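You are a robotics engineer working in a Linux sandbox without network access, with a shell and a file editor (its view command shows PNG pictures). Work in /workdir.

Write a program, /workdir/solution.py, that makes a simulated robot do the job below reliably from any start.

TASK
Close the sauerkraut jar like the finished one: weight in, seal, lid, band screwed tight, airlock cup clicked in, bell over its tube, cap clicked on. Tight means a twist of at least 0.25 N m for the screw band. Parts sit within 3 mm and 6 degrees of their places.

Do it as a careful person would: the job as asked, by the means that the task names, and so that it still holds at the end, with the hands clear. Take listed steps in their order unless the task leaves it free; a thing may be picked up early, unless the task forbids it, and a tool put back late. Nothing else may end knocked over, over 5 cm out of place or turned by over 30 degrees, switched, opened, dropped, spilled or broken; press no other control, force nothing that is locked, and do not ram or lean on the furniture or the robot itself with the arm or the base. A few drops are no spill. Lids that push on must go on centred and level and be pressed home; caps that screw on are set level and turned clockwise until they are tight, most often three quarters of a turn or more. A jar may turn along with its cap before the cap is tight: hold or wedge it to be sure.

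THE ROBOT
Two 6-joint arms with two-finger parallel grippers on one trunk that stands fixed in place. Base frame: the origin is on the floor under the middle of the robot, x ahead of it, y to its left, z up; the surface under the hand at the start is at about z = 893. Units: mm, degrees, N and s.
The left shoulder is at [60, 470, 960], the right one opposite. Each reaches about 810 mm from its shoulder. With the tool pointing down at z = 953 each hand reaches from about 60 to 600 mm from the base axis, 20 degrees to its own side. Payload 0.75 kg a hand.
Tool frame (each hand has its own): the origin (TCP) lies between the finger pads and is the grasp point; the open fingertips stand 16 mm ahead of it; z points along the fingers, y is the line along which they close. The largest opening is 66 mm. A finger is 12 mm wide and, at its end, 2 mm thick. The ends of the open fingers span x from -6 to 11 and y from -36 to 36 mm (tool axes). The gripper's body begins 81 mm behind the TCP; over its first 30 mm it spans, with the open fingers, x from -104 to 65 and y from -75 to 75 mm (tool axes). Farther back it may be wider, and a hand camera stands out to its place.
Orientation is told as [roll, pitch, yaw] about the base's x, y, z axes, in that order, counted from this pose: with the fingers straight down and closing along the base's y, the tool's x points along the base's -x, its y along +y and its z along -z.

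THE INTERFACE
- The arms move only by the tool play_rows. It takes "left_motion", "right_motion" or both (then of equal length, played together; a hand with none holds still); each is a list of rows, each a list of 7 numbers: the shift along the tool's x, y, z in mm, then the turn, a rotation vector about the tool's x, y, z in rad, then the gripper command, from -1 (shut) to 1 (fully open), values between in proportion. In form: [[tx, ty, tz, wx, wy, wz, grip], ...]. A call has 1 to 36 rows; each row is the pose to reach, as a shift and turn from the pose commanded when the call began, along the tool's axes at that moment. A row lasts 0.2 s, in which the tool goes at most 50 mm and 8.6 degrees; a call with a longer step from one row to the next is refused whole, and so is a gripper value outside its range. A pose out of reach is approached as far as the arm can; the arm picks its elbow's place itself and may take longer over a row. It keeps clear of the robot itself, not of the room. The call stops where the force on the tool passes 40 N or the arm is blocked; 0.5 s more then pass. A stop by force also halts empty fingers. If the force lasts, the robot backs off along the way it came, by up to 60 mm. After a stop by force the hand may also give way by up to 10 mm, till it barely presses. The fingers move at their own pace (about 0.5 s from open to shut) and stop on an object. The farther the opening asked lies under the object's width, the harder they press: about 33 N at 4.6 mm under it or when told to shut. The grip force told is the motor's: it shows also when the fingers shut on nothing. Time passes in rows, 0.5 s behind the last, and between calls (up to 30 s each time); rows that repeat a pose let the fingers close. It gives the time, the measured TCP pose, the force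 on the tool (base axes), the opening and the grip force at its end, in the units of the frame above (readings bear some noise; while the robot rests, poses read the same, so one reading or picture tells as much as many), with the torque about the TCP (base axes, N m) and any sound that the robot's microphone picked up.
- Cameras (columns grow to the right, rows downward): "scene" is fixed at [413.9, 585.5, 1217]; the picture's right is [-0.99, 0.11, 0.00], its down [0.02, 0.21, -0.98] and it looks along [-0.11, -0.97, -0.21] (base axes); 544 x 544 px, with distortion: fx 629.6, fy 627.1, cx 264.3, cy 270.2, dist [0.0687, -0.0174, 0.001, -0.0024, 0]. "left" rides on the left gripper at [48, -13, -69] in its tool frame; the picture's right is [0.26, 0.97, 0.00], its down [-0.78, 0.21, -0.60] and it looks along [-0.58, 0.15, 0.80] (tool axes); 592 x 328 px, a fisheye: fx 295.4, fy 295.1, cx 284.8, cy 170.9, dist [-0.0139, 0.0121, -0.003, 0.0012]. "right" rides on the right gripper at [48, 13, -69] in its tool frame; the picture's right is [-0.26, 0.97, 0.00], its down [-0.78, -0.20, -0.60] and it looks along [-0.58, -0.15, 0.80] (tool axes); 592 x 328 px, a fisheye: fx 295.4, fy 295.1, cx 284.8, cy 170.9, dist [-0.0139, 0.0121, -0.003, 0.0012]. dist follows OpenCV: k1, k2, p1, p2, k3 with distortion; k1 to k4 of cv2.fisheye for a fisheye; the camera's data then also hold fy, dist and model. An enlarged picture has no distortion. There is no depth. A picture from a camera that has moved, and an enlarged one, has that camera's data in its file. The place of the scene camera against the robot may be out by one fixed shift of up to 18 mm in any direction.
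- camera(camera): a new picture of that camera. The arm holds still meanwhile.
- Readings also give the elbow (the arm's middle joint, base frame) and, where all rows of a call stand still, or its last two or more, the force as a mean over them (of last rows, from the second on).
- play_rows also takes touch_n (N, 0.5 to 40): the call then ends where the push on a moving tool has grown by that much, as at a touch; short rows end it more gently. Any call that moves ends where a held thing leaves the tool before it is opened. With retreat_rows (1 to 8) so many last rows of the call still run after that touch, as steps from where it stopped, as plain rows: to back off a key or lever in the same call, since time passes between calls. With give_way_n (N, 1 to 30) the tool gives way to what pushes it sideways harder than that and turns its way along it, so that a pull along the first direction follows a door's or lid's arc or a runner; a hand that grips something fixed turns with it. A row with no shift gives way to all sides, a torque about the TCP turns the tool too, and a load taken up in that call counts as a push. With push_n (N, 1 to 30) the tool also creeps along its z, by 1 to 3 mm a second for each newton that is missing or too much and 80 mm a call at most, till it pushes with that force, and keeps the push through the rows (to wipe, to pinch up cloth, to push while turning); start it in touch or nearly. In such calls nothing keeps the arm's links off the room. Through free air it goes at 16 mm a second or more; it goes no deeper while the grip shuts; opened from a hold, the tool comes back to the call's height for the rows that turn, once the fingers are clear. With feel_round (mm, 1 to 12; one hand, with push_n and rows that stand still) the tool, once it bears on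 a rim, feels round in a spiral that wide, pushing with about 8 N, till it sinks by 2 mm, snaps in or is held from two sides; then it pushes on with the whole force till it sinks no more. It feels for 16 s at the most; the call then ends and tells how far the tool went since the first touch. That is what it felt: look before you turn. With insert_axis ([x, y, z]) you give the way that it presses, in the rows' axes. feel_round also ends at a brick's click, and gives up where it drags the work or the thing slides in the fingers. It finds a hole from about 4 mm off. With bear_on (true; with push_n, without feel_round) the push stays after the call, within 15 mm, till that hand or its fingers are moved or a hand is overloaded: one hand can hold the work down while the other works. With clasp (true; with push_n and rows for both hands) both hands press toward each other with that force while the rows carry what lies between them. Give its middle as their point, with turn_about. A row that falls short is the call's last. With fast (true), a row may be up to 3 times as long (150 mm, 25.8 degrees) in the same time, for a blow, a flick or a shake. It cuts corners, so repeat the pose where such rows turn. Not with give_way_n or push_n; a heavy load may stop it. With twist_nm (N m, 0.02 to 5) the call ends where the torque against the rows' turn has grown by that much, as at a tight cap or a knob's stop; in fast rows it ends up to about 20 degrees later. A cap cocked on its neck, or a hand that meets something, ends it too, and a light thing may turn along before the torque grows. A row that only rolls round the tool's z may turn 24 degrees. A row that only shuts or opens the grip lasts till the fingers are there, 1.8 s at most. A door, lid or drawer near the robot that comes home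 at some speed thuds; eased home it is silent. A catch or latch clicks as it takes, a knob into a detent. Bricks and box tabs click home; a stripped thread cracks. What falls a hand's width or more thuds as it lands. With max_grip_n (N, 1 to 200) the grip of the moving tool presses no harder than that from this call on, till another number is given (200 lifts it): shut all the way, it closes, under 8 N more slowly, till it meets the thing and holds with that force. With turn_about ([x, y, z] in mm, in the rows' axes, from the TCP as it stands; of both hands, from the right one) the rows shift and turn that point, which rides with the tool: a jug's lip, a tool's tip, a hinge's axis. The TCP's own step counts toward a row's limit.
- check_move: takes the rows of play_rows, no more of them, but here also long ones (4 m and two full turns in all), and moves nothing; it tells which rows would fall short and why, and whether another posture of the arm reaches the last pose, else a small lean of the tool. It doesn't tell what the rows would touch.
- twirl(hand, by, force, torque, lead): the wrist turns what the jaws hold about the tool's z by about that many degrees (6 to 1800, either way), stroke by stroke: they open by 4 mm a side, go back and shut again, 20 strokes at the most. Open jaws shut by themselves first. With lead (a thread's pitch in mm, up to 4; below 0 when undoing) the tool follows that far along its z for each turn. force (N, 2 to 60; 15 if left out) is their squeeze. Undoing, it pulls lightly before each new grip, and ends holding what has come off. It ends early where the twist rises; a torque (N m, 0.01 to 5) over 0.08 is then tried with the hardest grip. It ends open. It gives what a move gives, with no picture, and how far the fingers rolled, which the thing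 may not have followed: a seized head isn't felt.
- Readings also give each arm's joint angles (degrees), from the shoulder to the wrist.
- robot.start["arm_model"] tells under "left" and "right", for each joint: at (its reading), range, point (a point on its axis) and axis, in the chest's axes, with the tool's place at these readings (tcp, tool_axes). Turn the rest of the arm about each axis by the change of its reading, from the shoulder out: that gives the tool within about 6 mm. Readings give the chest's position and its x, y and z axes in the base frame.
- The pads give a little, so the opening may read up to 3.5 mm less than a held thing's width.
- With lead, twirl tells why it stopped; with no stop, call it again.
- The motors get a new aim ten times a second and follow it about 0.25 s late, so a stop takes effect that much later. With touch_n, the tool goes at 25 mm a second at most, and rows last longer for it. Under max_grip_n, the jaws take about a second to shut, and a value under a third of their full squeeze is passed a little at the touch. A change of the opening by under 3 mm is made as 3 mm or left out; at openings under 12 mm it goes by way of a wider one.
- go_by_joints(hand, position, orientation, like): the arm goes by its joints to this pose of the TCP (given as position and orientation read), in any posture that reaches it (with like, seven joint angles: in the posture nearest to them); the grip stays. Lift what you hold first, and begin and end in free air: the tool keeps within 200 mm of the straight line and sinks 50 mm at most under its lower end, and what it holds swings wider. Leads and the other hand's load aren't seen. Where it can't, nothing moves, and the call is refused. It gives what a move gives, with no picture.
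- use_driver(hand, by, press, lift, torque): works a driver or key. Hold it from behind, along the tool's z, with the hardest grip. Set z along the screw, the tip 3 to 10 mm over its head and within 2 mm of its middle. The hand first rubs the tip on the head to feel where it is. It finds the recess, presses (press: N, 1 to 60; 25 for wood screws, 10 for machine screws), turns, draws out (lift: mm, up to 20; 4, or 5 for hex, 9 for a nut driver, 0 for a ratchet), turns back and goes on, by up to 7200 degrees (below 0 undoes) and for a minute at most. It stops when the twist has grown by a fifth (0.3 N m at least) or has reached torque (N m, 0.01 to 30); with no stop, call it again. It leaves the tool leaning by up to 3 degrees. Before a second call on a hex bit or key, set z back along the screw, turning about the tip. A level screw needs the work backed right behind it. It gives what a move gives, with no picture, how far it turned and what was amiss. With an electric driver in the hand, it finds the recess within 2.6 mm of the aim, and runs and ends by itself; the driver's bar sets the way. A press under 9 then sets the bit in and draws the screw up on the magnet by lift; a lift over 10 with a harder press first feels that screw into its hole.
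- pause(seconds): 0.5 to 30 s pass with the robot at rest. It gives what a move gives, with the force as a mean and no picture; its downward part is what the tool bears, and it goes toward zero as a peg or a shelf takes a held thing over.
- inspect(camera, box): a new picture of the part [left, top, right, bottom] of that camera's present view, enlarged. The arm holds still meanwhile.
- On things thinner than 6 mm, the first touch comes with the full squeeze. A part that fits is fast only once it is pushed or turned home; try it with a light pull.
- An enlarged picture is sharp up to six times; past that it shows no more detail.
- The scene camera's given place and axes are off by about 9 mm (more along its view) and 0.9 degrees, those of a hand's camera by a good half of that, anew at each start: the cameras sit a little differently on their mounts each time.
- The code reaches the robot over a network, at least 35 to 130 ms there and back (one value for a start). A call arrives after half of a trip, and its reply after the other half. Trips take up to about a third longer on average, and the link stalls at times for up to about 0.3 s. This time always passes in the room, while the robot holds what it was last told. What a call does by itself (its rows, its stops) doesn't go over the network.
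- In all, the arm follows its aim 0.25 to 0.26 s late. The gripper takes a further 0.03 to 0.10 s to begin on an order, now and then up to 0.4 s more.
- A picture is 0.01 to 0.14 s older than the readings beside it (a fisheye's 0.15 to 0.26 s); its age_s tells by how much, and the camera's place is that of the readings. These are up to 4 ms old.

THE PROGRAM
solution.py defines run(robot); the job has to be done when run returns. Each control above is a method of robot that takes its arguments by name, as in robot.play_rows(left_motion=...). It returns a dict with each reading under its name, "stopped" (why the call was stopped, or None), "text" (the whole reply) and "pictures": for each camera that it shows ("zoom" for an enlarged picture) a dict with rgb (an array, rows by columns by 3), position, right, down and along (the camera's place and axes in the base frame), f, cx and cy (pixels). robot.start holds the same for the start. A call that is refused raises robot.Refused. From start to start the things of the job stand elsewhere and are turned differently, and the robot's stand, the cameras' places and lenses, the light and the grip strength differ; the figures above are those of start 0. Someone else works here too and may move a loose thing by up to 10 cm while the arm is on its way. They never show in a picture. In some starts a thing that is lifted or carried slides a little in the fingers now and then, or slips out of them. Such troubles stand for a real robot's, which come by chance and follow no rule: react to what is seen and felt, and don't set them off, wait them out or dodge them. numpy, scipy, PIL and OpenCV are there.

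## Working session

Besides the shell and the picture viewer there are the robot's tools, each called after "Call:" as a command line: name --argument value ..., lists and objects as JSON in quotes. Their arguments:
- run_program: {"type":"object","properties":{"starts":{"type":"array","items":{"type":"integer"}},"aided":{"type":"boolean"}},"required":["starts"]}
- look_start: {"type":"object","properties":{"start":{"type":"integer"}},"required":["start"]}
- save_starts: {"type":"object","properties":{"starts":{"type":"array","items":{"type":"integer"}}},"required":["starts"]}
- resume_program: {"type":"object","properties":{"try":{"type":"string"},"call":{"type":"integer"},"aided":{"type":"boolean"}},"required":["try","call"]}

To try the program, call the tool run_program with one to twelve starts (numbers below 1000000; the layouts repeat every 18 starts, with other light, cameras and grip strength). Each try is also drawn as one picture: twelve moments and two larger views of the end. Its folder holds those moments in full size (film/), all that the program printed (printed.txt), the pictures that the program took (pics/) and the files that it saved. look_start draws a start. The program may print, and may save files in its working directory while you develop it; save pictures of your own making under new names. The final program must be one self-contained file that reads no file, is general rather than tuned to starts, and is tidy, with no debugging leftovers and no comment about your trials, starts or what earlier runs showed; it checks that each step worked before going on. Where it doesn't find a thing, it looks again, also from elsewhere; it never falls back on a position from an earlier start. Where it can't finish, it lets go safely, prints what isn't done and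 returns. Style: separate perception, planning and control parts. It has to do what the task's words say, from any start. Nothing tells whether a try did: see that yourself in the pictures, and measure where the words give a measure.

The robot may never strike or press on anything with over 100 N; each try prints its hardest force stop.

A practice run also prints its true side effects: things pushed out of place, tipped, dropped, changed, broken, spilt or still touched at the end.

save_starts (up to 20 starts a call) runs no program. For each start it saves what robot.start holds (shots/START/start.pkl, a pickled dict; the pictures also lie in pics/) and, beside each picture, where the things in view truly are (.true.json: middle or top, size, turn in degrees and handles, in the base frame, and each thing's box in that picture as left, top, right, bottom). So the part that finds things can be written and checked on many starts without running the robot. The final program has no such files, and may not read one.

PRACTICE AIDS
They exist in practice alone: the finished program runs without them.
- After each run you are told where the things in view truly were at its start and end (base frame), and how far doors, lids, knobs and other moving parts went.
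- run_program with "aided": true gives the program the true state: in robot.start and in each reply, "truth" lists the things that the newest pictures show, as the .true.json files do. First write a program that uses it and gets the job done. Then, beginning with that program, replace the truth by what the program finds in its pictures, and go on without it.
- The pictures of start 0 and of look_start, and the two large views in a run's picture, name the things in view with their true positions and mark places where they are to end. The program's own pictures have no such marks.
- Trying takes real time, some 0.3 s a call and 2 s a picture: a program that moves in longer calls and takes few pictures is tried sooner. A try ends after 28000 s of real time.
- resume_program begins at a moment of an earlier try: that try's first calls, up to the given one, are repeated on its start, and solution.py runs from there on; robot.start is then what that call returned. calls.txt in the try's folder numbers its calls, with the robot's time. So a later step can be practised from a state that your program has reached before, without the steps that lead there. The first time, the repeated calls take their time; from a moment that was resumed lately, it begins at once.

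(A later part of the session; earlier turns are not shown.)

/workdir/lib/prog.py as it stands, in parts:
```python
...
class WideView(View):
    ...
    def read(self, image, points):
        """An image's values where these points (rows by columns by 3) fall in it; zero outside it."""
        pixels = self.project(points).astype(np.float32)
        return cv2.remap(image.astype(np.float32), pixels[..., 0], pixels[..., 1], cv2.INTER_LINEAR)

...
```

```bash
cd /workdir && cat src/b_models.py && cat src/f_task.py
```

```text
# ================================================================ what the things look like

SHAPES = {
    "weight": [Shape([(0, 0), (17.7, 0), (20.5, 3), (20.5, 10), (6, 10), (7.5, 24), (6, 26), (0, 26)], "mint")],
    "seal": [Shape([(18.35, 0), (19.5, 0), (21.5, 3), (21.5, 7), (27, 7), (27, 9.5), (18.35, 9.5)], "red")],
    "lid": [Shape([(5.25, 0), (15, 0), (17.5, 3), (17.5, 5), (27, 5), (27, 8), (10.9, 8), (10.9, 22), (6.7, 22),
                   (5.25, 20.5)], ["white"] * 6 + ["black"] * 4)],
    "band": [Shape([(29.2, 0), (31.1, 0), (31.1, 19), (21, 19), (21, 17), (29.2, 17)], "gold")],
    "cup": [Shape([(0, 0), (3.3, 0), (5, 4), (5, 15.1), (14.8, 15.1), (17, 19), (17, 65), (14.8, 65), (14.8, 19), (5, 19),
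                   (5, 52.5), (0, 52.5)], "ice", clear=True)],
    "bell": [Shape([(8.4, 0), (10.45, 0), (10.45, 28), (9, 31), (0, 31), (0, 29), (8.4, 29)], "yellow")],
    "cap": [Shape([(0, 0), (20.2, 0), (20.2, 9.95), (19, 12.5), (0, 12.5)], "blue")],
    "stand": [Shape([(6, 0), (24, 0), (24, 21), (6, 21)], "wood")],
    "jar": [Shape([(0, 0), (31, 0), (34.7, 4), (34.7, 70.5), (27.2, 91), (0, 91)], "kraut"),
            Shape([(22.25, 91), (27, 91), (27, 125), (22.25, 125)], "glass", clear=True)],
}

# The height of each part's foot over the table in the closed jar.
SEATS = {"weight": 91.0, "seal": 118.0, "lid": 122.5, "band": 113.5, "cup": 129.3, "bell": 153.0, "cap": 185.0}
# The same for parts that are set on but not yet screwed or pressed home.
RESTS = {**SEATS, "seal": 123.0, "band": 119.0, "cup": 130.3, "cap": 186.0}
# The weight is let go this far over its seat, where the fingers still have room to open in the jar's neck.
DROPS = {"weight": 6.0}
# Parts that are tall enough to land on their side or upside down when they fall.
TALL = ("cup", "bell")
# Parts that fit so closely that they may have to be pushed down.
SNUG = ("seal", "lid")
# How far aside (mm) and askew (degrees) a part that is set on may appear and still be in its place.
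SEAT_PLAY = {"weight": (6, 10), "seal": (4.5, 12), "lid": (4.5, 12), "band": (4.5, 7), "cup": (4.5, 7), "bell": (8, 14),
             "cap": (4.5, 7)}
# Through the cup's wall the bell has no colour.
SUNK_BELL = [Shape(SHAPES["bell"][0].corners, "glass")]
SHAPES["finished jar"] = [Shape(SHAPES["jar"][0].corners, "purple"), SHAPES["jar"][1]] + [
    SHAPES[name][0].raised(SEATS[name]) for name in ("lid", "band", "cup", "cap")]

# hue range (degrees), saturation range, value range
COLOURS = {
    "red": ((-14, 16), (0.45, 1), (0.08, 1)),
    "mint": ((115, 175), (0.14, 0.6), (0.12, 1)),
    "blue": ((205, 232), (0.45, 1), (0.12, 1)),
    "yellow": ((36, 58), (0.55, 1), (0.25, 1)),
    "gold": ((28, 54), (0.5, 1), (0.08, 1)),
    "wood": ((18, 40), (0.33, 0.7), (0.2, 1)),
    "kraut": ((48, 75), (0.25, 0.8), (0.15, 1)),
    "purple": ((305, 345), (0.4, 1), (0.05, 1)),
    "ice": ((170, 230), (0.07, 0.4), (0.25, 1)),
    "black": (None, (0, 0.5), (0, 0.27)),
    "white": (None, (0, 0.2), (0.4, 1)),
    "glass": (None, (0, 1), (0, 1)),
    "table": (None, (0, 0.2), (0.42, 1)),
    "coloured": (None, (0.36, 1), (0.2, 1)),
}

# The patch of colour that gives each thing away: colour, height of its middle, radius.
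PATCHES = {"weight": ("mint", 12, 21), "seal": ("red", 7, 28), "cap": ("blue", 9, 21), "band": ("gold", 13, 33),
           "bell": ("yellow", 17, 13), "lid": ("black", 16, 12), "stand": ("wood", 14, 26), "jar": ("kraut", 55, 38),
           "cup": ("ice", 17, 22), "finished jar": ("purple", 45, 36)}

# One finger in the tool's frame, y counted outward from its pad.
FINGER_OUTLINE = np.array([(13.7, 14.2, -12), (7.9, 1.05, 17.4), (8.0, 0, 16), (-1.65, -0.1, 15.8), (-12.7, 3, -15)])
FINGER_BLOCK = np.array([(8.2, 0, 16), (-1.8, 0, 16), (8.2, 2, 16), (-1.8, 2, 16), (25, 6, -52), (-31, 6, -52),
                         (30, 27, -45), (-35, 27, -45), (30, 27, -80), (-35, 27, -80), (30, 7, -80), (-35, 7, -80)])
FINGERTIPS = np.array([3.2, 0.0, 16.0])
PAD = np.array([3.0, 0.0, 12.0])
FULL_OPENING = 66.0


def both_fingers(points, opening):
    """Finger points on either side of the tool."""
    return [(points + (0, opening / 2, 0)) * (1, side, 1) for side in (1, -1)]


def box_points(x, y, z, spacing=16):
    """Points on the faces of a box."""
    sides = [np.linspace(low, high, int(np.ceil((high - low) / spacing)) + 1) for low, high in (x, y, z)]
    grid = np.stack(np.meshgrid(*sides), -1).reshape(-1, 3)
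    return grid[np.any((grid == grid.min(0)) | (grid == grid.max(0)), axis=1)]


# The gripper behind its fingers: rail, camera, bracket and motor.
HAND_POINTS = np.concatenate([
    box_points((-27, 29), (-75, 75), (-111, -81)), box_points((36, 66), (-27, 27), (-95, -66)),
    box_points((-104, -30), (-24, 24), (-125, -95)), box_points((-118, -60), (-24, 24), (-145, -108), 24),
    box_points((-35, 35), (-35, 35), (-230, -111), 24)])
FINGER_POINTS = np.concatenate([
    box_points((-1.8 - 0.38 * d, 8.2 + 0.24 * d), (0.1 * d, 1.5 + 0.44 * min(d, 58)), (16 - d, 16 - d), 12)
    for d in (0, 6, 13, 21, 30, 40, 52, 65, 80)])

# The waffle iron, from the middle of its handle with x to the front: body, dial and handle.
HANDLE_HEIGHT = 88.0
HANDLE_LINE = np.array([(0, y) for y in range(-38, 39, 2)] + [(x, y) for x in range(-34, -7, 2) for y in (-46, 46)]
                       + [(-2.5, -43.5), (-2.5, 43.5)])
WAFFLE_IRON = [box_points(*sides, 500) for sides in (
    ((-230, -40), (-108, 108), (0, 108)), ((-40, -24), (-72, -44), (22, 50)), ((-7, 7), (-52, 52), (81, 95)),
    ((-40, 0), (-52, -40), (81, 95)), ((-40, 0), (40, 52), (81, 95)))]


# ================================================================ the job

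def trace(*words):
    pass


def show(view, fit, others, label):
    pass


class Hands:
    """The two arms at work on the scene: finding, taking and moving things."""
    TABLE = 893.0

    def __init__(self, robot):
        self.link = Link(robot)
        self.arms = [Arm(self.link, hand) for hand in ("left", "right")]
        self.scene = Scene([arm.camera for arm in self.arms], self.TABLE)
        self.space, self.bodies = Space(self.scene), self.scene.bodies
        self.last_seen = {}

    # ------------------------------------------------------------ getting about

    def check_move(self, arm, stopped):
        """Deal with a move that ended early."""
        if stopped and arm.load:
            arm.grip(arm.opening)
            self.check_grip(arm)
        if stopped:
            raise Trouble("the %s arm was %s" % (arm.hand, stopped))

    def check_grip(self, arm):
        """If the load is gone from the fingers, it has to be looked for under them, on the jar or on the table."""
        if arm.width < 0.5 * arm.grasp.hold.width:
            fallen, arm.load = arm.load.carried(arm.pose), None
            self.lose(arm.held, fallen)
            self.scene.fallen.add(arm.held)
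            if "jar" in self.bodies and np.hypot(*(fallen.base - self.bodies["jar"].base)[:2]) < 40:
                self.scene.add_to_jar(arm.held, RESTS[arm.held])
            arm.grip(FULL_OPENING, max_grip_n=200)
            raise Trouble("the %s slipped out of the fingers" % arm.held)

    def travel(self, arm, goal):
        route = plan_route(self.space, arm.kinematics, arm.angles, arm.kinematics.solve(goal)[0], arm.width, arm.load)
        if route is None:
            raise Trouble("there is no free way for the %s arm" % arm.hand)
        for part in (route[:3], route[min(3, len(route) - 1):]) if arm.adrift else (route,):
            self.check_move(arm, arm.follow(part, free=True))

    def slide(self, arm, *goals, speed):
        self.check_move(arm, arm.slide(*goals, speed=speed))

    def park(self, arm):
        home = Pose(arm.kinematics.shoulder + (170, -70 * arm.side, 200), tool_axes(-20 * arm.side, 0))
        if arm.pose.gap(home)[0] > 30:
            with arm.out_of_routine():
                self.travel(arm, home)

    def take_over(self, arm):
        """Clear the other arm out of this one's way."""
        for other in self.arms:
            if other is not arm:
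                self.park(other)

    # ------------------------------------------------------------ finding things

    def survey(self):
        """Find all things, get to know the arms' errors on them, and map the rest of the table."""
        views = [view for arm in self.arms for view in self.tour(arm, measuring=True)]
        views = [view.camera.locate(view) for view in views]
        self.scene.edges = find_table_edges(views, Space.CELLS, self.scene.table)
        for name in PATCHES:
            if name not in self.bodies and not self.examine(name, views) and name in (*SEATS, "jar"):
                self.search(name)
        self.space.set_map(map_table(views, Space.CELLS, Space.HEIGHTS, self.scene.table, list(self.bodies.values())))

    def tour(self, arm, measuring=False):
        """Wide views of the table from above."""
        self.take_over(arm)
        views = []
        for pose in survey_poses(arm):
            self.travel(arm, pose)
            views.append(arm.look_round())
            if measuring:
                self.calibrate_mount(arm, views[-1])
                for name in PATCHES:
                    if name != "cup":
                        self.sight(arm, name, [view.camera.locate(view) for view in views])
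        return views

    def calibrate_mount(self, arm, view):
        """Find where the camera sits from the fingertips, if they stand out against what is behind them."""
        behind = view.read(view.likeness("table"), view.tool.apply([[(3, y, 26) for y in range(-20, 21, 5)]]))
        if arm.camera.mount_support < 0.8 and behind.mean() > 0.5:
            shots = []
            for opening in (18.0, 42.0, FULL_OPENING):
                arm.grip(opening)
                tips = np.concatenate(both_fingers(box_points((-16, 16), (0, 14), (8, 16)), opening))
                shots.append((arm.look(arm.pose.apply(tips)), arm.width))
            mount, support = fit_mount(shots, arm.camera.nominal)
            trace("mount", arm.hand, mount.p - arm.camera.nominal.p, support)
            if support > max(0.45, arm.camera.mount_support):
                arm.camera.fitted, arm.camera.mount_support = mount, support

    def sight(self, arm, name, views):
        """Measure a standing thing that the last of these wide views shows."""
        scene, leeway = self.scene, self.scene.leeway(arm.camera)
        guesses = [self.bodies[name]] if name in self.bodies else [
            Body(SHAPES[name], (*place[:2], scene.table)) for place in scene.candidates(views, name, Space.CELLS)[:2]]
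        for guess in guesses:
            if scene.in_sight(views[-1], name, guess) and (name not in ("stand", "finished jar") or name not in self.bodies):
                view = arm.look_at(guess, leeway)
                fit = scene.measure(view, name, guess, leeway + 5)
                trace("sight", arm.hand, name, fit.base, fit.support, fit.score, fit.seen, scene.on_table(view, fit))
                if scene.on_table(view, fit):
                    scene.record(name, view, fit)
                    return

    def examine(self, name, views):
        """Look closely at the places where these wide views suggest a thing; True once it is found."""
        for place in self.scene.candidates(views, name, Space.CELLS)[:4]:
            for arm, pose in plan_overlooks(self.space, self.arms, place)[:2]:
                self.take_over(arm)
                self.travel(arm, pose)
                view = arm.look_at(Body(self.scene.shapes[name], (*place[:2], self.scene.table)), 35)
                fit = self.scene.identify(view, name, place)
                trace("examine", arm.hand, name, place, fit.base, fit.axis, fit.support, fit.score, fit.seen)
                if self.scene.on_table(view, fit):
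                    self.scene.record(name, view, fit)
                    return True
        return False

    def lose(self, name, body):
        self.scene.forget(name)
        self.last_seen[name] = body.middle()

    def search(self, name):
        """Make sure that a thing's place is known: look round where it was last, then over the whole table."""
        if name in self.bodies:
            return
        if name in self.last_seen:
            views = []
            for arm, pose in plan_overlooks(self.space, self.arms, np.r_[self.last_seen[name][:2], self.scene.table + 20])[:2]:
                self.take_over(arm)
                self.travel(arm, pose)
                views.append(arm.look_round())
            if self.examine(name, views):
                return
        if not self.examine(name, [view for arm in self.arms for view in self.tour(arm)]):
            raise Trouble("the %s is nowhere to be seen" % name)

    def aim(self, arm, name, spread=3.0, before=None):
        """Where a thing lies as this arm sees it now; before is where it saw it from near by."""
        known = self.bodies[name]
        guess = (before or known).upper_part()
        for margin in (spread, 30):
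            view = arm.look_at(guess, margin)
            fit = self.scene.measure(view, name, guess, margin)
            trace("aim", name, fit.pivot() - guess.pivot(), "tilt", angle_between(fit.axis, guess.axis),
                  "sup", fit.support, fit.score, fit.seen, np.sqrt(np.diag(fit.cov)[:3]))
            if fit.good(0.45 if margin < 30 else 0.55) and abs(fit.pivot()[2] - guess.pivot()[2]) < 8:
                self.scene.record(name, view, fit)
                if np.linalg.norm(self.bodies[name].pivot() - known.pivot()) > 15:
                    raise Trouble("the %s has been moved" % name)
                return self.scene.local(before or self.bodies[name], view, fit)
        view = arm.look_round()
        trace("presence", name, presence(view, known, self.scene.hiders(view, name, known)))
        if presence(view, known, self.scene.hiders(view, name, known)) < 0.45:
            self.lose(name, known)
            raise Trouble("the %s is not where it was" % name)
        return before or known

    def check_load(self, arm, trust=0.0):
        """Measure how the part sits in the fingers; True if it has shifted there."""
        self.check_grip(arm)
        view = arm.look_at(arm.load.carried(arm.pose), 8)
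        guess, fit = arm.load.carried(view.tool), find_load(view, trust)
        trace("load", arm.held, view.tool.R.T @ (fit.middle() - guess.middle()), "turned", angle_between(fit.axis, guess.axis),
              "sup", fit.support, fit.score, fit.seen, "w", arm.width)
        if fit.good():
            arm.load = fit.carried(view.tool.inverse())
        return fit.good() and apart(fit, guess)

    # ------------------------------------------------------------ taking and putting down

    def pick(self, name, grasp):
        arm, hold = grasp.arm, grasp.hold
        self.take_over(arm)
        arm.grip(FULL_OPENING, max_grip_n=200)
        self.travel(arm, stand_off(grasp.pose(self.bodies[name])))
        body = self.aim(arm, name, 8)
< truncated lines 291-408 >
...t_on(arm, name))], sights)
        self.check_seat(name, sights)

    def push_in(self, name):
        """Set a snug part on, and push it down if it has not dropped into its seat by itself."""
        self.put_on(name)
        if self.scene.fitted[name] > SEATS[name] + 1.5:
            self.check_seat(name, itertools.chain([self.press(name, 20)], self.sights_of_jar()))
        if self.scene.fitted[name] > SEATS[name] + 2.5:
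            raise Trouble("the %s does not go down" % name)

    def click_on(self, name):
        """Set a part on and press it, harder and harder till it snaps home."""
        if name not in self.scene.fitted or self.link.snaps == self.snaps.setdefault(name, self.link.snaps):
            self.put_on(name)
        if self.link.snaps == self.snaps[name]:
            self.press(name, 36)
        if self.link.snaps == self.snaps[name]:
            raise Trouble("the %s did not click" % name)
        self.scene.add_to_jar(name, SEATS[name])

    def fetch(self, name):
        """Get a part into a hand that can set it on the jar; an awkwardly placed one is shifted first.

        A close-fitting part that has turned in the fingers, or has missed twice, is put down and taken anew."""
        for arm in self.arms:
            if arm.load and arm.held == name and arm.grasp.hold in holds_for(name, arm.grasp.body, True):
                if name not in HOOKED_IN or arm.grasp.skew(arm.load) < 12 and len(self.misses[name, arm.hand]) % 3 != 2:
                    return arm
            self.set_aside(arm)
        self.search(name)
        grasps = plan_grasps(self.space, self.arms, name, True)
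        if not grasps or grasps[0][0] > 32:
            for cost, grasp, pose in plan_stagings(self.space, self.arms, name)[:1]:
                trace("staging", name, cost, grasps[:1] and grasps[0][0], grasp.arm.hand, angle_between(pose.R[:, 2], -UP), pose.p)
                if not grasps or cost + 6 < grasps[0][0]:
                    self.pick(name, grasp)
                    self.put_down(grasp.arm, pose)
                    self.aim(grasp.arm, name, 8)
                    grasps = plan_grasps(self.space, self.arms, name, True)
        if not grasps:
            self.space.margin = max(self.space.margin - 1.5, -2)
            self.lose(name, self.bodies[name])
            raise Trouble("there is no way to take the %s" % name)
        grasp, self.space.margin = grasps[0][1], Space.MARGIN
        trace("grasp", name, grasps[0][0], grasp.arm.hand, angle_between(grasp.relative.R[:, 2], -UP))
        self.pick(name, grasp)
        return grasp.arm

    def set_on(self, arm, name):
        """Lower the held part onto the jar and let it go there; returns the jar as the arm saw it last."""
        settings = plan_settings(self.space, arm.kinematics, arm.load, arm.pose.R, arm.width)
        if not settings:
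            self.set_aside(arm)
            raise Trouble("the %s can't be brought to the jar in this grip" % name)
        axes = settings[0][1]
        self.take_over(arm)
        self.travel(arm, plan_lookout(self.space, arm, axes))
        jar = self.aim(arm, "jar", 8)
        self.travel(arm, load_pose(arm.load, axes, jar.point(jar.height + 20)))
        self.check_load(arm)
        self.slide(arm, load_pose(arm.load, axes, jar.point(jar.height + 8)), speed=6)
        jar = self.aim(arm, "jar", before=jar)
        upright = find_afar(self.link.watch(jar), jar) if name == "cap" else None
        height, way = self.line_up(arm, axes, jar)
        self.slide(arm, *way, speed=3)
        arm.settle(way[-1], arm.load.base, tolerance=0.9 if name == "bell" else 1.5, tries=3, height=0.6)
        self.check_load(arm)
        held = arm.load.carried(arm.pose)
        offset = held.base - jar.point(height)
        trace("lowered", name, height, offset, held.tilt())
        if offset[2] > 3.5 or np.hypot(*offset[:2]) > (2.5 if name == "bell" else 5) or held.tilt() > 7:
            self.misses[name, arm.hand].append(offset)
            self.slide(arm, arm.pose.shifted((jar.point(jar.height + 28) - held.base)[2] * UP), speed=6)
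            raise Trouble("the %s did not go straight down" % name)
        if height <= RESTS[name] + 1:
            self.slide(arm, arm.pose.shifted((jar.point(RESTS[name] - 2.5) - held.base)[2] * UP), speed=2)
        elif offset[2] < -2:
            self.slide(arm, arm.pose.shifted(-offset[2] * UP), speed=2)
        if upright:
            self.stand_flat(arm, jar, upright)
        self.scene.add_to_jar(name, RESTS[name])
        self.let_go(arm, arm.width + self.RELEASE, rise=12)
        return jar

    def stand_flat(self, arm, jar, upright):
        """Where the hand has tipped the jar, ease it back. If it rocked back by itself, the loose bell would slide aside."""
        for _ in range(6):
            aside = sway(self.link.watch(jar), upright)
            trace("sway", aside, upright.support, upright.score, upright.seen, upright.base - jar.base)
            if np.linalg.norm(aside) < 0.5:
                return
            back = -unit(aside) * min(np.linalg.norm(aside) + 0.3, 3)
            arm.settle(arm.pose.shifted(back), arm.load.base, tolerance=0.5, tries=2)

    def line_up(self, arm, axes, jar):
        """Bring the load to the start of its way onto the jar; returns the height where that ends, and its poses."""
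        for _ in range(4):
            height = release_height(jar, arm.load, axes, arm.width + self.RELEASE, arm.held)
            entry = plan_entry(self.space, arm, axes, jar, height, self.misses[arm.held, arm.hand])
            if not entry:
                break
            first, *way = entry
            self.slide(arm, first, speed=4)
            arm.settle(first, arm.load.base, tolerance=0.5, height=1.0 if len(way) > 1 else 0.3)
            trace("lined up", arm.held, arm.pose.apply(arm.load.base) - first.apply(arm.load.base))
            if not self.check_load(arm):
                return height, way
        self.slide(arm, arm.pose.shifted(20 * UP), speed=6)
        raise Trouble("the %s has shifted in the fingers" % arm.held)

    def sights_of_jar(self):
        """Go to places that overlook the jar's top; at each, yield the arm and the jar as that sees it."""
        jar = self.bodies["jar"]
        for arm, pose in plan_overlooks(self.space, self.arms, jar.point(jar.height - 10))[:2]:
            self.take_over(arm)
            self.travel(arm, pose)
            yield arm, self.aim(arm, "jar", 8)

    def check_seat(self, name, sights):
        """See that a part lies in its place on the jar. If no sight shows that, it counts as a loose thing again."""
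        scene, best = self.scene, Fit(SHAPES[name], self.bodies["jar"].base)
        for arm, jar in sights:
            fit = scene.find_on_jar(arm.look_at(Body(SHAPES[name], jar.point(scene.fitted[name] + 2)), 10), name, jar)
            trace("seat", name, fit.base - jar.point(SEATS[name]), fit.tilt(), fit.support, fit.score, fit.seen)
            if seated(name, fit, jar):
                if name in SNUG:
                    scene.add_to_jar(name, max((fit.base - jar.base)[2], SEATS[name]))
                return
            best = max(best, fit, key=lambda entry: entry.score)
        scene.take_from_jar(name)
        scene.fallen.add(name)
        if best.good(0.55):
            self.bodies[name] = Body(SHAPES[name], best.base, best.axis)
        else:
            self.lose(name, self.bodies["jar"])
        raise Trouble("the %s does not lie in its place" % name)

    # ------------------------------------------------------------ screwing

    def bring_jar_near(self, worth=np.inf):
        """If need be, carry the jar low over the table to where one hand can hold it and the other stand upright over it."""
        self.search("jar")
        move = plan_jar_move(self.space, self.arms, worth)
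        if move:
            arm, axes, goal, height = move
            trace("moving jar", arm.hand, angle_between(axes[:, 2], -UP), goal.apply(PAD) - self.bodies["jar"].point(NECK_HEIGHT), height)
            with self.holding_jar(arm, axes) as jar:
                self.carry_jar(arm, jar, goal, height)
            self.aim(arm, "jar", 8)

    @contextlib.contextmanager
    def holding_jar(self, arm, axes):
        """For a while, hold the jar by its neck; gives the jar as the arm saw it."""
        self.take_over(arm)
        self.travel(arm, stand_off(holding_pose(self.bodies["jar"], axes)))
        jar = self.aim(arm, "jar", 8)
        pose = holding_pose(jar, axes)
        try:
            arm.settle(stand_off(pose), PAD, tolerance=2.0, tries=2)
            self.slide(arm, pose, speed=8)
            arm.settle(pose, PAD, tolerance=1.0)
            arm.grip(0, max_grip_n=NECK_HOLD.squeeze)
            trace("neck", arm.width, arm.reading("finger_force"), arm.pose.apply(PAD) - pose.apply(PAD))
            if abs(arm.width - NECK_HOLD.width + 1) > 3.5:
                raise Trouble("the fingers did not get hold of the jar")
            yield jar
        finally:
            self.let_go(arm, FULL_OPENING)

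    def carry_jar(self, arm, jar, goal, height):
        """Lift the held jar a little, carry it, and leave it standing in the fingers."""
        start = arm.pose
        self.lose("jar", jar)
        try:
            with arm.out_of_routine(self.JAR_WEIGHT):
                self.slide(arm, start.shifted(height * UP), speed=4)
                arm.settle(start.shifted(height * UP), PAD, tolerance=4.0, tries=3)
                self.slide(arm, goal.shifted(height * UP), speed=12)
                self.slide(arm, goal, speed=3)
        finally:
            arm.slide(arm.pose.shifted((start.p - arm.pose.p)[2] * UP), speed=3)
        self.bodies["jar"] = at_rest(jar.carried(arm.pose @ start.inverse()), self.scene.table)

    def screw_on(self):
        """Set the band on. Then one hand holds the jar by its neck while the other turns the band."""
        if self.screwed < 90:
            self.put_on("band")
        self.bring_jar_near()
        plans = plan_screwing(self.space, self.arms)
        if not plans:
            raise Trouble("there is no place to screw the band on")
        _, turner, holder, axes = plans[0]
        trace("screwing", plans[0][0], turner.hand, angle_between(axes[:, 2], -UP))
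        with self.holding_jar(holder, axes):
            with self.space.supposing(holder=cylinder(holder.pose.p, 110, 90, 300, -axes[:, 2])):
                self.travel(turner, turning_pose(turner.kinematics, self.bodies["jar"], RESTS["band"] + 35))
            self.turn_band(turner)
        self.scene.add_to_jar("band", SEATS["band"])

    def turn_band(self, arm):
        """From above the band: take it and turn it, stroke by stroke, till it is tight."""
        jar = self.aim(arm, "jar", 10)
        self.slide(arm, turning_pose(arm.kinematics, jar, RESTS["band"] + 22), speed=8)
        jar = self.aim(arm, "jar")
        pose, axis = turning_pose(arm.kinematics, jar, self.scene.fitted["band"]), np.array([0, 0, 16.0])
        arm.settle(pose.shifted(20 * UP), axis, tolerance=0.5)
        try:
            self.slide(arm, pose, speed=5)
            if arm.settle(pose, axis) > 4:
                raise Trouble("the fingers did not get down round the band")
            self.tighten(arm)
        finally:
            self.scene.add_to_jar("band", max(RESTS["band"] - self.PITCH * self.screwed / 360, SEATS["band"]))
            arm.grip(FULL_OPENING, max_grip_n=200)
            arm.slide(arm.pose.shifted(35 * UP), speed=8)
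            self.park(arm)

    def tighten(self, arm):
        """Turn till the twist holds against a second, slow try."""
        stroke, resisted, limit = 0.0, False, self.screwed + 1100
        arm.grip(0, max_grip_n=30)
        while self.screwed < limit:
            if stroke > 2 * ROLL_LIMIT - 24:
                arm.grip(FULL_OPENING, max_grip_n=200)
                arm.roll(-stroke, 20)
                arm.grip(0, max_grip_n=30)
                stroke = 0.0
            if abs(arm.width - STANDING_HOLDS["band"].width + 1.5) > 3:
                raise Trouble("the fingers did not get hold of the band")
            before = arm.angles[5]
            stopped = arm.roll(*((24, 2) if resisted else (min(2 * ROLL_LIMIT - stroke, 160), 6)), self.PITCH, twist_nm=self.TIGHT)
            gained = (before - arm.angles[5]) * arm.side
            self.screwed, stroke = self.screwed + gained, stroke + gained
            trace("turned", self.screwed, gained, stopped, arm.width, arm.reading("wrist_torque"), arm.pose.p)
            if stopped and resisted and gained < 10:
                break
            resisted = bool(stopped)
        if self.screwed < 200:
            arm.roll(-stroke - 10, 6, self.PITCH)
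        if not 200 <= self.screwed < limit:
            self.screwed = 0.0
            raise Trouble("the band does not follow its thread")

    # ------------------------------------------------------------ pressing

    def press(self, name, limit):
        """Press on a part with the fingertips, with up to this force (N), or till it snaps.

        Returns the arm and the jar as that saw it."""
        plans = plan_pressing(self.space, self.arms)
        if not plans:
            raise Trouble("there is no way to press on the %s" % name)
        (_, arm, axes), jar, (height, opening) = plans[0], self.bodies["jar"], PRESSES[name]
        trace("pressing", arm.hand, angle_between(axes[:, 2], -UP))
        tip, snaps = lowest_tip(axes), self.link.snaps
        self.take_over(arm)
        self.travel(arm, pressing_pose(axes, jar.point(jar.height + 22)))
        jar = self.aim(arm, "jar", 8)
        self.slide(arm, pressing_pose(axes, jar.point(jar.height + 7)), speed=8)
        jar = self.aim(arm, "jar", before=jar)
        over, touch = (pressing_pose(axes, jar.point(z)) for z in (jar.height + 7, self.scene.fitted[name] + height))
        arm.settle(over, tip, tolerance=0.5)
        arm.grip(opening, max_grip_n=12)
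        if arm.width > opening + 10:
            self.let_go(arm, FULL_OPENING)
            raise Trouble("the fingers did not shut over the %s" % name)
        self.slide(arm, touch, speed=3)
        arm.settle(touch, tip, tolerance=1.0, tries=2)
        rest, stopped = arm.command, None
        for force in range(4, limit + 1, 4):
            stopped = arm.bear(rest, -force * UP, tip)
            drift = arm.pose.apply(tip) - touch.apply(tip)
            trace("press", name, force, drift, arm.reading("contact_force"), stopped)
            if stopped or self.link.snaps > snaps or np.hypot(*drift[:2]) > 6.5:
                break
        if not stopped:
            arm.bear(rest, 0 * UP, tip)
        self.slide(arm, over.shifted(16 * UP), speed=6)
        arm.grip(FULL_OPENING, max_grip_n=200)
        return arm, jar


def run(robot):
    job = Job(robot)
    undone = job.work()
    job.clear_away()
    print("Not done: " + ", ".join(undone) if undone else "The jar is closed.")
```

```bash
cd /workdir && cat src/e_control.py && cat build.py && cat lib/drop.py
```

```text
# ================================================================ control

class Trouble(Exception):
    """A step did not go as planned."""


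class Slack:
    """How far each joint stays behind its command: a sag, plus friction against its last motion."""
    FRICTION = np.array([0.2, 0.65, 0.5, 0.25, 0.33, 0.25])

    def __init__(self):
        self.state = np.c_[np.zeros(6), self.FRICTION]
        self.cov = np.array([np.diag([0.4, 0.3 * f]) ** 2 for f in self.FRICTION])

    def doubt(self, degrees):
        self.cov[:, 0, 0] += degrees ** 2

    def learn(self, lag, ways, moved):
        """Take in the lag after a move; only joints that slid tell anything."""
        for i in np.flatnonzero(ways * moved > 0.12):
            rate = np.array([1.0, ways[i]])
            gain = self.cov[i] @ rate / (rate @ self.cov[i] @ rate + 0.11 ** 2)
            self.state[i] += gain * (lag[i] - rate @ self.state[i])
            self.cov[i] -= np.outer(gain, rate @ self.cov[i])
        self.state[:, 1] = np.clip(self.state[:, 1], 0.3 * self.FRICTION, 2 * self.FRICTION)

    def lead(self, ways):
        return self.state[:, 0] + ways * self.state[:, 1]


class Link:
    """The robot's controls, with a count of the snaps that its microphone has heard."""

    def __init__(self, robot):
        self.robot, self.start, self.snaps = robot, robot.start, 0

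    def call(self, control, **arguments):
        try:
            reply = getattr(self.robot, control)(**arguments)
        except self.robot.Refused as refusal:
            raise Trouble("the robot refused a call: %s" % refusal) from refusal
        self.snaps += any(line.startswith("heard") and ("snap" in line or "click" in line) for line in reply["text"].splitlines())
        return reply

    def watch(self, body):
        """An enlarged picture of an upright body from the fixed camera."""
        whole = View(self.start["pictures"]["scene"], camera_pose(self.start["pictures"]["scene"]))
        ends = whole.project([body.point(-30), body.point(body.height + 20)])
        side = int(np.clip(np.ptp(ends[:, 1]), 64, whole.size.min()))
        corner = np.clip(ends.mean(0) - side / 2, 0, whole.size - side).astype(int)
        picture = self.call("inspect", camera="scene", box=[*corner.tolist(), *(corner + side).tolist()])["pictures"]["zoom"]
        cast = whole.cast()
        return View(picture, camera_pose(picture), 1.0 if cast is None else cast)


class Arm:
    """Moves one arm in true (calibrated) coordinates."""
    ROWS = 36
    STIFFNESS = np.array([43.0, 255.0, 230.0, 40.0, 55.0, 10.0])  # N m per radian

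    def __init__(self, link, hand):
        self.link, self.hand, self.reply = link, hand, link.start
        self.kinematics = Kinematics(link.start, hand)
        self.camera = Camera(link.start, hand, self.kinematics)
        self.command, self.slack, self.adrift = read_pose(link.start, hand), Slack(), False
        self.opening, self.load, self.held, self.grasp = FULL_OPENING, None, None, None
        self.side, self.burden = 1 if hand == "left" else -1, 0.0

    def reading(self, name):
        return self.reply[f"{self.hand}_{name}"]

    @property
    def angles(self):
        return self.kinematics.solve(read_pose(self.reply, self.hand))[0] + self.camera.offsets

    @property
    def pose(self):
        return self.kinematics.pose(self.angles)

    @property
    def width(self):
        return self.reading("grip_width")

    def send(self, poses, **options):
        """Play poses of the robot's own reckoning as rows. Returns why it stopped, or None."""
        grip = float(np.clip(2 * self.opening / FULL_OPENING - 1, -1, 1))
        for first in range(0, len(poses), self.ROWS):
            part, back = poses[first:first + self.ROWS], self.command.inverse()
            rows = [[*step.p.tolist(), *turn_of(step.R).tolist(), grip] for step in (back @ pose for pose in part)]
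            self.reply = self.link.call("play_rows", **{self.hand + "_motion": rows}, **options)
            self.command = part[-1]
            if self.reply["stopped"]:
                # The robot's aim is now somewhere near the place it has got to; the next free move tells where.
                self.command, self.adrift = read_pose(self.reply, self.hand), True
                return self.reply["stopped"]
        return None

    def follow(self, path, urge=0.0, free=False):
        """Go through a list of joint angles, leading each joint by its slack. Returns why it stopped, or None.

        A path is free if it ends with hand and load touching nothing."""
        start = last = self.angles
        ways, turned_at, aims = np.zeros(6), start.copy(), []
        offsets = self.camera.offsets - self.wind_up(self.burden * UP, PAD)
        for angles in path:
            new = np.where(np.abs(angles - last) > 0.03, np.sign(angles - last), ways)
            turned_at = np.where(new != ways, last, turned_at)
            last = np.where(np.abs(angles - last) > 0.03, angles, last)
            ways = new
            aims.append(angles - offsets + self.slack.lead(ways) + urge)
        lead = self.slack.lead(ways) + urge
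        aims += [aims[-1], aims[-1], path[-1] - offsets + self.slack.lead(0.3 * ways)]
        poses = [self.command]
        for aim in aims:
            poses += steps(poses[-1], self.kinematics.pose(aim), 45, 8)
        stopped = self.send(poses[1:])
        self.slack.doubt(min(0.3, 0.02 + 0.01 * np.abs(self.angles - start).max()))
        distance, angle = self.pose.gap(self.kinematics.pose(path[-1]))
        if not stopped and (distance > 25 or angle > 10):
            self.command, self.slack, self.adrift = read_pose(self.reply, self.hand), Slack(), True
            return "off its course"
        if self.adrift and not stopped and (free or not self.load and self.opening > self.width - 1):
            self.command = self.kinematics.pose(self.angles - offsets + self.slack.lead(0.3 * ways))
            self.adrift = False
        elif not stopped and not self.adrift:
            self.slack.learn(path[-1] + lead - self.angles, ways, self.angles - turned_at)
        return stopped

    @contextlib.contextmanager
    def out_of_routine(self, burden=0.0):
        """For moves that mislead about the joints' slack: those near the shoulder, and those with a heavy burden (N)."""
        slack, self.burden = copy.deepcopy(self.slack), burden
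        try:
            yield
        finally:
            self.slack, self.burden = slack, 0.0

    def slide(self, *goals, speed):
        """Go straight to each of these poses, by at most speed mm a row."""
        poses = [self.pose]
        for goal in goals:
            poses += steps(poses[-1], goal, speed, min(6, 0.6 * speed))
        return self.follow([self.kinematics.solve(pose)[0] for pose in poses[1:]])

    def settle(self, goal, point=FINGERTIPS, tolerance=0.7, tries=5, height=1.0):
        """Nudge the joints till a point of the tool is where the goal has it. Returns the miss (mm).

        A miss in height counts by the given share. A joint that sticks is urged on harder each time."""
        weights, urge = np.array([1, 1, height, 0.5, 0.5, 0.5]), np.zeros(6)
        for attempt in range(tries + 1):
            pose, before = self.pose, self.angles
            miss = weights * np.r_[goal.apply(point) - pose.apply(point), np.degrees(turn_of(goal.R @ pose.R.T))]
            if attempt == tries or np.linalg.norm(miss[:3]) < tolerance and np.linalg.norm(miss[3:]) < 0.75:
                return float(np.linalg.norm(miss[:3]))
            change = joint_nudge(weights[:, None] * self.kinematics.rates(before, point), miss)
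            urge *= urge * change > 0
            self.follow([before + change], urge)
            trace("nudge", *np.r_[change, urge, self.angles - before])
            stuck = (self.angles - before) * np.sign(change) < 0.06
            urge = np.clip(stuck * (urge + np.clip(change, -0.35, 0.35)), -0.7, 0.7)

    def wind_up(self, force, point):
        """How far (degrees) the joints' springs have to be wound up for a point of the tool to bear with a force."""
        torques = np.degrees(self.kinematics.rates(self.angles, point)[:3].T @ force) / 1000
        return np.degrees(torques / self.STIFFNESS)

    def bear(self, rest, force, point, rows=4):
        """From a command at rest, have a point of the tool bear with a force."""
        start, goal = self.kinematics.solve(self.command)[0], self.kinematics.solve(rest)[0] + self.wind_up(force, point)
        rows = max(rows, int(np.abs(goal - start).max() / 3))
        return self.send([self.kinematics.pose(start + (goal - start) * k / rows) for k in range(1, rows + 1)])

    def roll(self, degrees, step, lead=0.0, **options):
        """Turn the tool about itself, clockwise as seen from behind, and follow a thread with this lead (mm)."""
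        turns = np.linspace(0, degrees, int(np.ceil(abs(degrees) / step)) + 1)[1:]
        return self.send([self.command @ Pose((0, 0, lead * by / 360), spin(UP, by)) for by in turns], **options)

    def grip(self, opening, **options):
        self.opening = opening
        self.send([self.command] * 2, **options)

    def look(self, points):
        """An enlarged picture of the space round these points."""
        picture = self.link.call("inspect", camera=self.hand, box=self.camera.box(self.pose, points))["pictures"]["zoom"]
        return self.camera.view(picture, self.width, self.load)

    def look_at(self, body, margin):
        return self.look(body.middle() + (body.hull() - body.middle()) * (1.1 + margin / body.radius))

    def look_round(self):
        """The camera's whole picture."""
        picture = self.link.call("camera", camera=self.hand)["pictures"][self.hand]
        view = self.camera.view(picture, self.width, self.load, WideView)
        cast = view.cast()
        if cast is not None:
            self.camera.casts.append(cast)
            view.white = self.camera.white()
        return view


def steps(start, goal, shift, angle):
    """Evenly spaced poses from one pose to another, the first left out."""
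    distance, turned = start.gap(goal)
    count = int(max(1, np.ceil(distance / shift), np.ceil(turned / angle)))
    return [start.toward(goal, k / count) for k in range(1, count + 1)]


def joint_nudge(rates, miss):
    """Small joint changes that take out a miss, by as few joints as will do: each one that moves adds its own error."""
    best = (miss @ miss, np.zeros(6))
    for code in range(1, 64):
        used = [i for i in range(6) if code >> i & 1]
        change = np.zeros(6)
        change[used] = np.linalg.solve(rates[:, used].T @ rates[:, used] + 0.05 * np.eye(len(used)), rates[:, used].T @ miss)
        cost = np.sum((rates @ change - miss) ** 2) + 0.08 ** 2 * np.sum(rates[:, used] ** 2)
        if cost < best[0]:
            best = (cost, change)
    return best[1]
import glob,sys,ast
s=''.join(open(f).read() for f in sorted(glob.glob('/workdir/src/*.py')))
open('/workdir/lib/prog.py','w').write(s)
if len(sys.argv)>1:
    L=s.split('\n'); drop=set()
    for n in ast.walk(ast.parse(s)):
        if isinstance(n,ast.Expr) and isinstance(n.value,ast.Call) and getattr(n.value.func,'id','') in('trace','show'): drop|=set(range(n.lineno-1,n.end_lineno))
        if isinstance(n,ast.FunctionDef) and n.name in('trace','show'): drop|=set(range(n.lineno-1,n.end_lineno+2))
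    s='\n'.join(l for i,l in enumerate(L) if i not in drop); compile(s,'s','exec')
    open('/workdir/solution.py','w').write(s)
from exp import *
def dropper(name,by,rise=0):
    def setup(R,J):
        g=plan_grasps(J.space,J.arms,name,True)[0][1]; a=g.arm; J.pick(name,g)
        hinge=unit(a.pose.R[:,1]*(1,1,0)); mid=a.load.carried(a.pose).middle()
        opts=[a.pose.turned(spin(hinge,s*by),mid).shifted(rise*UP) for s in (1,-1,0.85,-0.85)]
        opts=[p for p in opts if a.kinematics.ease(p)>0 and p.apply(HAND_POINTS)[:,2].min()>J.scene.table+10]
        a.slide(opts[0],speed=10)
        b=a.load.carried(a.pose); a.load=None; a.grip(66,max_grip_n=200); a.slide(a.pose.shifted(40*UP),speed=10)
        J.lose(name,b); J.scene.fallen.add(name)
        t=R.truth.get({v:k for k,v in NAMES.items()}[name]); R.p('DROPPED',t['centre'],t['tilt'],t['yaw'])
    return setup
def inverter(name,by,rise):
    def setup(R,J):
        dropper(name,by,rise)(R,J); J.search(name); b=J.bodies[name]; J.space.margin=1
        gs=[g for c,g in plan_grasps(J.space,J.arms,name,False) if angle_between(g.pose(b).R[:,2],b.axis)<50]
        g=gs[0]; a=g.arm; J.pick(name,g); J.space.margin=Space.MARGIN
        spots,room=J.space.spots(40,(name,)); best=[]
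        for p in spots[np.argsort(np.linalg.norm(spots-b.base,axis=1))[:40:5]]:
          for h in range(0,360,20):
            ax=spin(UP,h)@shortest_turn(a.pose.R@a.load.axis,-UP)@a.pose.R
            P=Pose(np.r_[p[:2],J.scene.table+b.height+.5]-ax@a.load.base,ax)
            best.append((posture_cost(J.space,a.kinematics,[P,P.shifted(20*UP)],30,(name,)),P))
        J.put_down(a,cheapest(best)[0][1]); J.lose(name,J.bodies[name])
        t=R.truth.get({v:k for k,v in NAMES.items()}[name]); R.p('INVERTED',t['centre'],t['tilt'],t['yaw'])
    return setup
```

```bash
cd /workdir && python3 - <<'E'
s=open('src/b_models.py').read()
old='[(8.4, 0), (10.45, 0), (10.45, 28), (9, 31), (0, 31), (0, 29), (8.4, 29)]'
new='[(8.7, 0), (10.45, 0), (10.45, 28), (9, 31), (0, 31), (0, 29), (7.5, 29), (7.5, 1.2)]'
assert old in s
s=s.replace(old,new)
open('src/b_models.py','w').write(s)
E
python3 build.py; grep -n "SUNK_BELL" src/*; sed -n 190,312p src/f_task.py
```

```text
src/b_models.py:34:SUNK_BELL = [Shape(SHAPES["bell"][0].corners, "glass")]
src/c_perception.py:663:        fit = self.measure(view, name, Body(SUNK_BELL if name == "bell" else SHAPES[name], seat), 3)
        self.take_over(arm)
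        arm.grip(FULL_OPENING, max_grip_n=200)
        self.travel(arm, stand_off(grasp.pose(self.bodies[name])))
        body = self.aim(arm, name, 8)
        arm.opening = max(hold.opening, CLOSE_OPENING)
        self.slide(arm, stand_off(grasp.pose(body), CLOSE_OFF), speed=12)
        body = self.aim(arm, name)
        pose = grasp.pose(body)
        arm.grip(hold.opening)
        arm.settle(stand_off(pose, CLOSE_OFF), tolerance=1.0)
        self.slide(arm, pose, speed=5)
        miss = arm.settle(pose)
        arm.grip(0, max_grip_n=hold.squeeze)
        trace("grip", miss, arm.width, arm.reading("finger_force"))
        if miss > (6.5 if hold in holds_for(name, body, True) else 14) or not hold.width - 5.5 < arm.width < hold.width + 3:
            if arm.width < 0.3 * hold.width:
                self.lose(name, body)
                self.scene.fallen.add(name)
            self.let_go(arm, hold.opening)
            raise Trouble("the fingers did not get hold of the %s" % name)
        arm.load, arm.held, arm.grasp = body.carried(arm.pose.inverse()), name, grasp
        self.scene.forget(name)
        self.slide(arm, lifted(arm.kinematics, arm.pose, 35 if self.scene.perched(body) else 20), speed=8)
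        self.check_load(arm, trust=0.5)

    def let_go(self, arm, opening, rise=0.0):
        """Open the fingers a little, rise by some millimetres, draw back, and open them fully.

        Fingers that wedge in an opening are eased off and opened again higher up."""
        pose, arm.load = arm.pose.shifted(rise * UP), None
        arm.grip(min(opening, FULL_OPENING))
        if rise and arm.width < arm.opening - 2:
            arm.grip(arm.opening)
        if rise and arm.width < arm.opening - 2:
            trace("wedged", arm.width, arm.opening)
            arm.grip(arm.width - 3)
            self.slide(arm, pose, speed=4)
            arm.grip(opening)
        self.slide(arm, pose, stand_off(pose), speed=8)
        arm.grip(FULL_OPENING, max_grip_n=200)

    def put_down(self, arm, pose):
        """Lay the load on the table, with the tool near this pose."""
        self.travel(arm, plan_rest(self.space, arm, pose).shifted(20 * UP))
        self.check_load(arm)
        rest = plan_rest(self.space, arm, pose)
        self.slide(arm, rest, speed=5)
        arm.settle(rest, arm.load.middle(), tolerance=1.0, tries=2)
        self.bodies[arm.held] = at_rest(arm.load.carried(rest), self.scene.table)
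        self.let_go(arm, arm.grasp.hold.opening)

    def set_aside(self, arm):
        """Put the load, if there is one, down at a free place."""
        if arm.load:
            landings = plan_landings(self.space, arm.held, arm.grasp)
            self.put_down(arm, landings[0][2] if landings else arm.grasp.pose(arm.grasp.body))


class Job(Hands):
    """The steps of closing the jar."""
    TRIES = 8
    TIGHT, PITCH = 0.35, 3.5  # N m, mm
    JAR_WEIGHT = 5.0  # N
    RELEASE = 8.0  # mm by which the fingers open to let a part go
    # The jar is best moved before loose parts lie on its rim. What a move may cost before each of these goes on:
    MOVE_WORTH = {"seal": 56, "lid": 60, "band": np.inf}

    def __init__(self, robot):
        super().__init__(robot)
        self.snaps, self.misses, self.screwed = {}, collections.defaultdict(list), 0.0

    def steps(self):
        return [("survey of the table", self.survey), ("weight in", self.put_on, "weight"),
                ("seal on", self.push_in, "seal"), ("lid on", self.push_in, "lid"),
                ("band screwed tight", self.screw_on), ("cup clicked in", self.click_on, "cup"),
                ("bell over the tube", self.put_on, "bell"), ("cap clicked on", self.click_on, "cap")]

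    def work(self):
        """Do the steps in turn; returns the names of those that are not done."""
        undone = itertools.dropwhile(lambda step: self.persist(*step), self.steps())
        return [title for title, *_ in undone]

    def persist(self, title, step, *arguments):
        """Try a step till it works; a picture or a plan that makes no sense counts as a failed try."""
        for _ in range(self.TRIES):
            try:
                step(*arguments)
                return True
            except (Trouble, ArithmeticError, LookupError, ValueError, cv2.error) as trouble:
                trace("caught", trouble)
                print("%s: %s" % (title, trouble))
        return False

    def clear_away(self):
        """Put down whatever is held and take both hands out of the way."""
        for arm in sorted(self.arms, key=lambda arm: arm.load is None):
            self.persist("putting down", self.set_aside, arm)
            self.persist("parking", self.park, arm)

    # ------------------------------------------------------------ setting parts on

    def find_jar(self, name):
        """Make sure that the jar's place is known. If it can't be found with this part on it, the part has come off."""
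        try:
            self.search("jar")
        except Trouble:
            if name not in self.scene.fitted:
                raise
            self.scene.take_from_jar(name)
            self.last_seen[name], self.screwed = self.last_seen["jar"], 0.0
            self.search("jar")

    def put_on(self, name):
        """Set a part on the jar, unless it is there already, and see that it lies in its place."""
        self.find_jar(name)
        sights = self.sights_of_jar()
        if name not in self.scene.fitted:
            if name in self.MOVE_WORTH and not any(arm.load for arm in self.arms):
                self.bring_jar_near(self.MOVE_WORTH[name])
            arm = self.fetch(name)
            self.snaps[name] = self.link.snaps
            sights = itertools.chain([(arm, self.set_on(arm, name))], sights)
        self.check_seat(name, sights)
```

Call:
resume_program --try "058_start74" --call 376 --aided true

```text
start 74: the program ran to its end; ended at 877 s after 134 calls; force stops 0; side effects: none; picture: runs/063_start74/film.png
truly, at the start (base frame, mm): sauerkraut jar middle [474.0, 123.0, 955.0], turned -103.0 degrees; pickle weight middle [414.0, 32.0, 906.0], turned 76.0 degrees; jar seal middle [445.0, -48.0, 898.0], turned -55.0 degrees; airlock lid middle [629.0, -13.0, 904.0], turned 102.0 degrees; airlock bell middle [347.0, 107.0, 908.0], turned 0.0 degrees; screw band middle [370.0, 182.0, 902.0], turned -134.0 degrees; airlock cup middle [578.0, 337.0, 910.0], turned -103.0 degrees; dust cap middle [499.0, 21.0, 899.0], turned -137.0 degrees; airlock stand middle [440.0, 242.0, 903.0], turned -135.0 degrees; finished kraut jar middle [601.0, 205.0, 992.0], turned -90.0 degrees
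truly, at the end (base frame, mm): sauerkraut jar middle [414.0, 98.0, 955.0], turned -108.0 degrees; pickle weight middle [412.0, 98.0, 996.0], turned 31.0 degrees; airlock lid middle [413.0, 98.0, 1026.0], turned 79.0 degrees; airlock bell middle [414.0, 97.0, 1061.0], turned -55.0 degrees; screw band middle [414.0, 98.0, 1016.0], turned 8.0 degrees; airlock cup middle [413.0, 98.0, 1055.0], turned 95.0 degrees; dust cap middle [499.0, 21.0, 899.0], turned -137.0 degrees; airlock stand middle [440.0, 242.0, 903.0], turned -135.0 degrees
truly, parts that move: waffle iron lid turns from 0 (shut) to 100 (open) degrees: -0 at the start, -0 to -0 on the way, -0 at the end; top baking drawer slides from 0 (shut) to 392 (open) mm: 0 at the start, 0 to 0 on the way, 0 at the end; second baking drawer slides from 0 (shut) to 392 (open) mm: 0 at the start, 0 to 0 on the way, 0 at the end; waffle iron dial turns from 0 (shut) to 90 (open) degrees: 0 at the start, 0 to 0 on the way, 0 at the end
undone []
```

```bash
cd /workdir && grep -v nudge runs/063_start74/printed.txt | cut -c1-200 | tail -60
```

```text
undone []
```

```bash
cd /workdir && ls runs/063_start74/; cat lib/exp.py | head -80; grep -v nudge runs/063_start74/log.txt | cut -c1-200 | tail -70
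```

```text
calls.txt
ck_7.pkl
film
film.png
log.pkl
nudges.txt
out.txt
ov
pics
printed.txt
solution.py
import prog
from truth import *
from rec import Rec
import os,traceback,time
def overlay(view,b,others=(),label=''):
    im=view.rgb[...,::-1].copy(); o=Outline(view,b,others)
    if len(o.points):
        off,tr=find_edges(view,o,3)
        for p,bd,f,t in zip(o.pixels,o.border,off,tr):
            c=((0,255,0) if bd else (255,255,0)) if abs(f)<1.5 and t>0.2 else (255,0,255)
            cv2.circle(im,(int(p[0]*16),int(p[1]*16)),24,c,-1,cv2.LINE_AA,4)
    cv2.putText(im,label,(4,30),0,1,(0,0,0),5);cv2.putText(im,label,(4,30),0,1,(255,255,255),2); return im
def hook(R):
    def trace(*a):
        if a[0]=='nudge': print(len(R.log)-1+R.base,*np.round(a[1:],3),file=open('nudges.txt','a'))
        elif a[0]!='caught': R.p(*a)
        elif not isinstance(a[1],Trouble): R.p(traceback.format_exc())
    prog.trace=trace; os.makedirs('ov',exist_ok=True)
    def show(view,b,others,label):
        n=len(R.log)-1+R.base
        cv2.imwrite('ov/%03d_%s.jpg'%(n,label.replace(' ','_')),overlay(view,b,others,'%d %s %.2f'%(n,label,b.support)),[1,80])
    prog.show=show
def truths(R,J,final=False):
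    R.p('TIME',J.arms[0].reply['time_s'],J.arms[1].reply['time_s'],'wall',time.time()-R.t0,'cpu',time.process_time(),'table',J.scene.table)
    if 'sauerkraut jar' not in R.truth: return
    for m,t in R.truth.items():
        n=NAMES.get(m)
        if n in J.bodies and (R.first or n=='jar'):
            b=J.bodies[n]; R.p('  ERR',n,(b.point(t['size'][2]/2)-t['centre']),b.axis,'tilt',t['tilt'])
    R.first=False
    tr(R,*(list(J.scene.fitted)[-1:] if not final else J.scene.fitted))
def checkpoint(R,J,tag):
    J.link.robot=None
    pickle.dump((J,len(R.log)-1+R.base,R.truth),open(f'ck_{tag}.pkl','wb'))
    J.link.robot=R
    R.p('CHECKPOINT',tag,len(R.log)-1+R.base)
def restore(robot,path):
    R=Rec(robot); J,R.base,R.truth=pickle.load(open('/workdir/runs/'+path,'rb')); hook(R); R.first=False
    J.link.robot=R
    J.scene.shapes['cap']=SHAPES['cap']; J.space.margin=Space.MARGIN; J.scene.fallen=getattr(J.scene,'fallen',set()); J.scene.shapes['bell']=SHAPES['bell']
    if 'cap' in J.bodies: J.bodies['cap']=Body(SHAPES['cap'],J.bodies['cap'].base,J.bodies['cap'].axis)
    for a in J.arms:
        if not hasattr(a.kinematics,'limits'): a.kinematics.limits=prog.Kinematics(J.link.start,a.hand).limits
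        old=a.pose; a.send([a.command]); g=old.gap(a.pose); R.p('restore gap',a.hand,g)
        if g[0]>4 or g[1]>2: a.command=a.kinematics.pose(a.angles-a.camera.offsets+a.slack.lead(np.zeros(6)))
    return R,J
def tr(R,*names):
    inv={v:k for k,v in NAMES.items()}; j=R.truth['sauerkraut jar']
    for n in names:
        t=R.truth.get(inv[n])
        if t: R.p('  TRUE',n,np.array(t['centre'][:2])-(j['centre'][:2] if n!='jar' else 0.),'z',np.array(t['foot_top_z'])-893,'tilt',t['tilt'],'yaw',t['yaw'])
def odd(r): return [l for l in r['text'].split('\n') if not l.startswith(('left','right','chest','time_s'))]
def main(robot,ck=None,first=0,last=99,setup=None):
    if ck: R,J=restore(robot,ck)
    else: R=Rec(robot); hook(R); J=Job(R)
    prog.print=lambda *a:R.p('PRINT',*a)
    try:
        undone=[]
        if setup: setup(R,J)
        for k,step in list(enumerate(J.steps()))[first:last]:
            if not J.persist(*step): undone=[t for t,*_ in J.steps()[k:]]; break
            checkpoint(R,J,k+1); truths(R,J)
        J.clear_away(); R.p('UNDONE',undone); print('undone',undone); truths(R,J,True)
    except Exception:
        R.p(traceback.format_exc()); print(traceback.format_exc()[-600:])
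    R.save()grep: runs/063_start74/log.txt: No such file or directory
```

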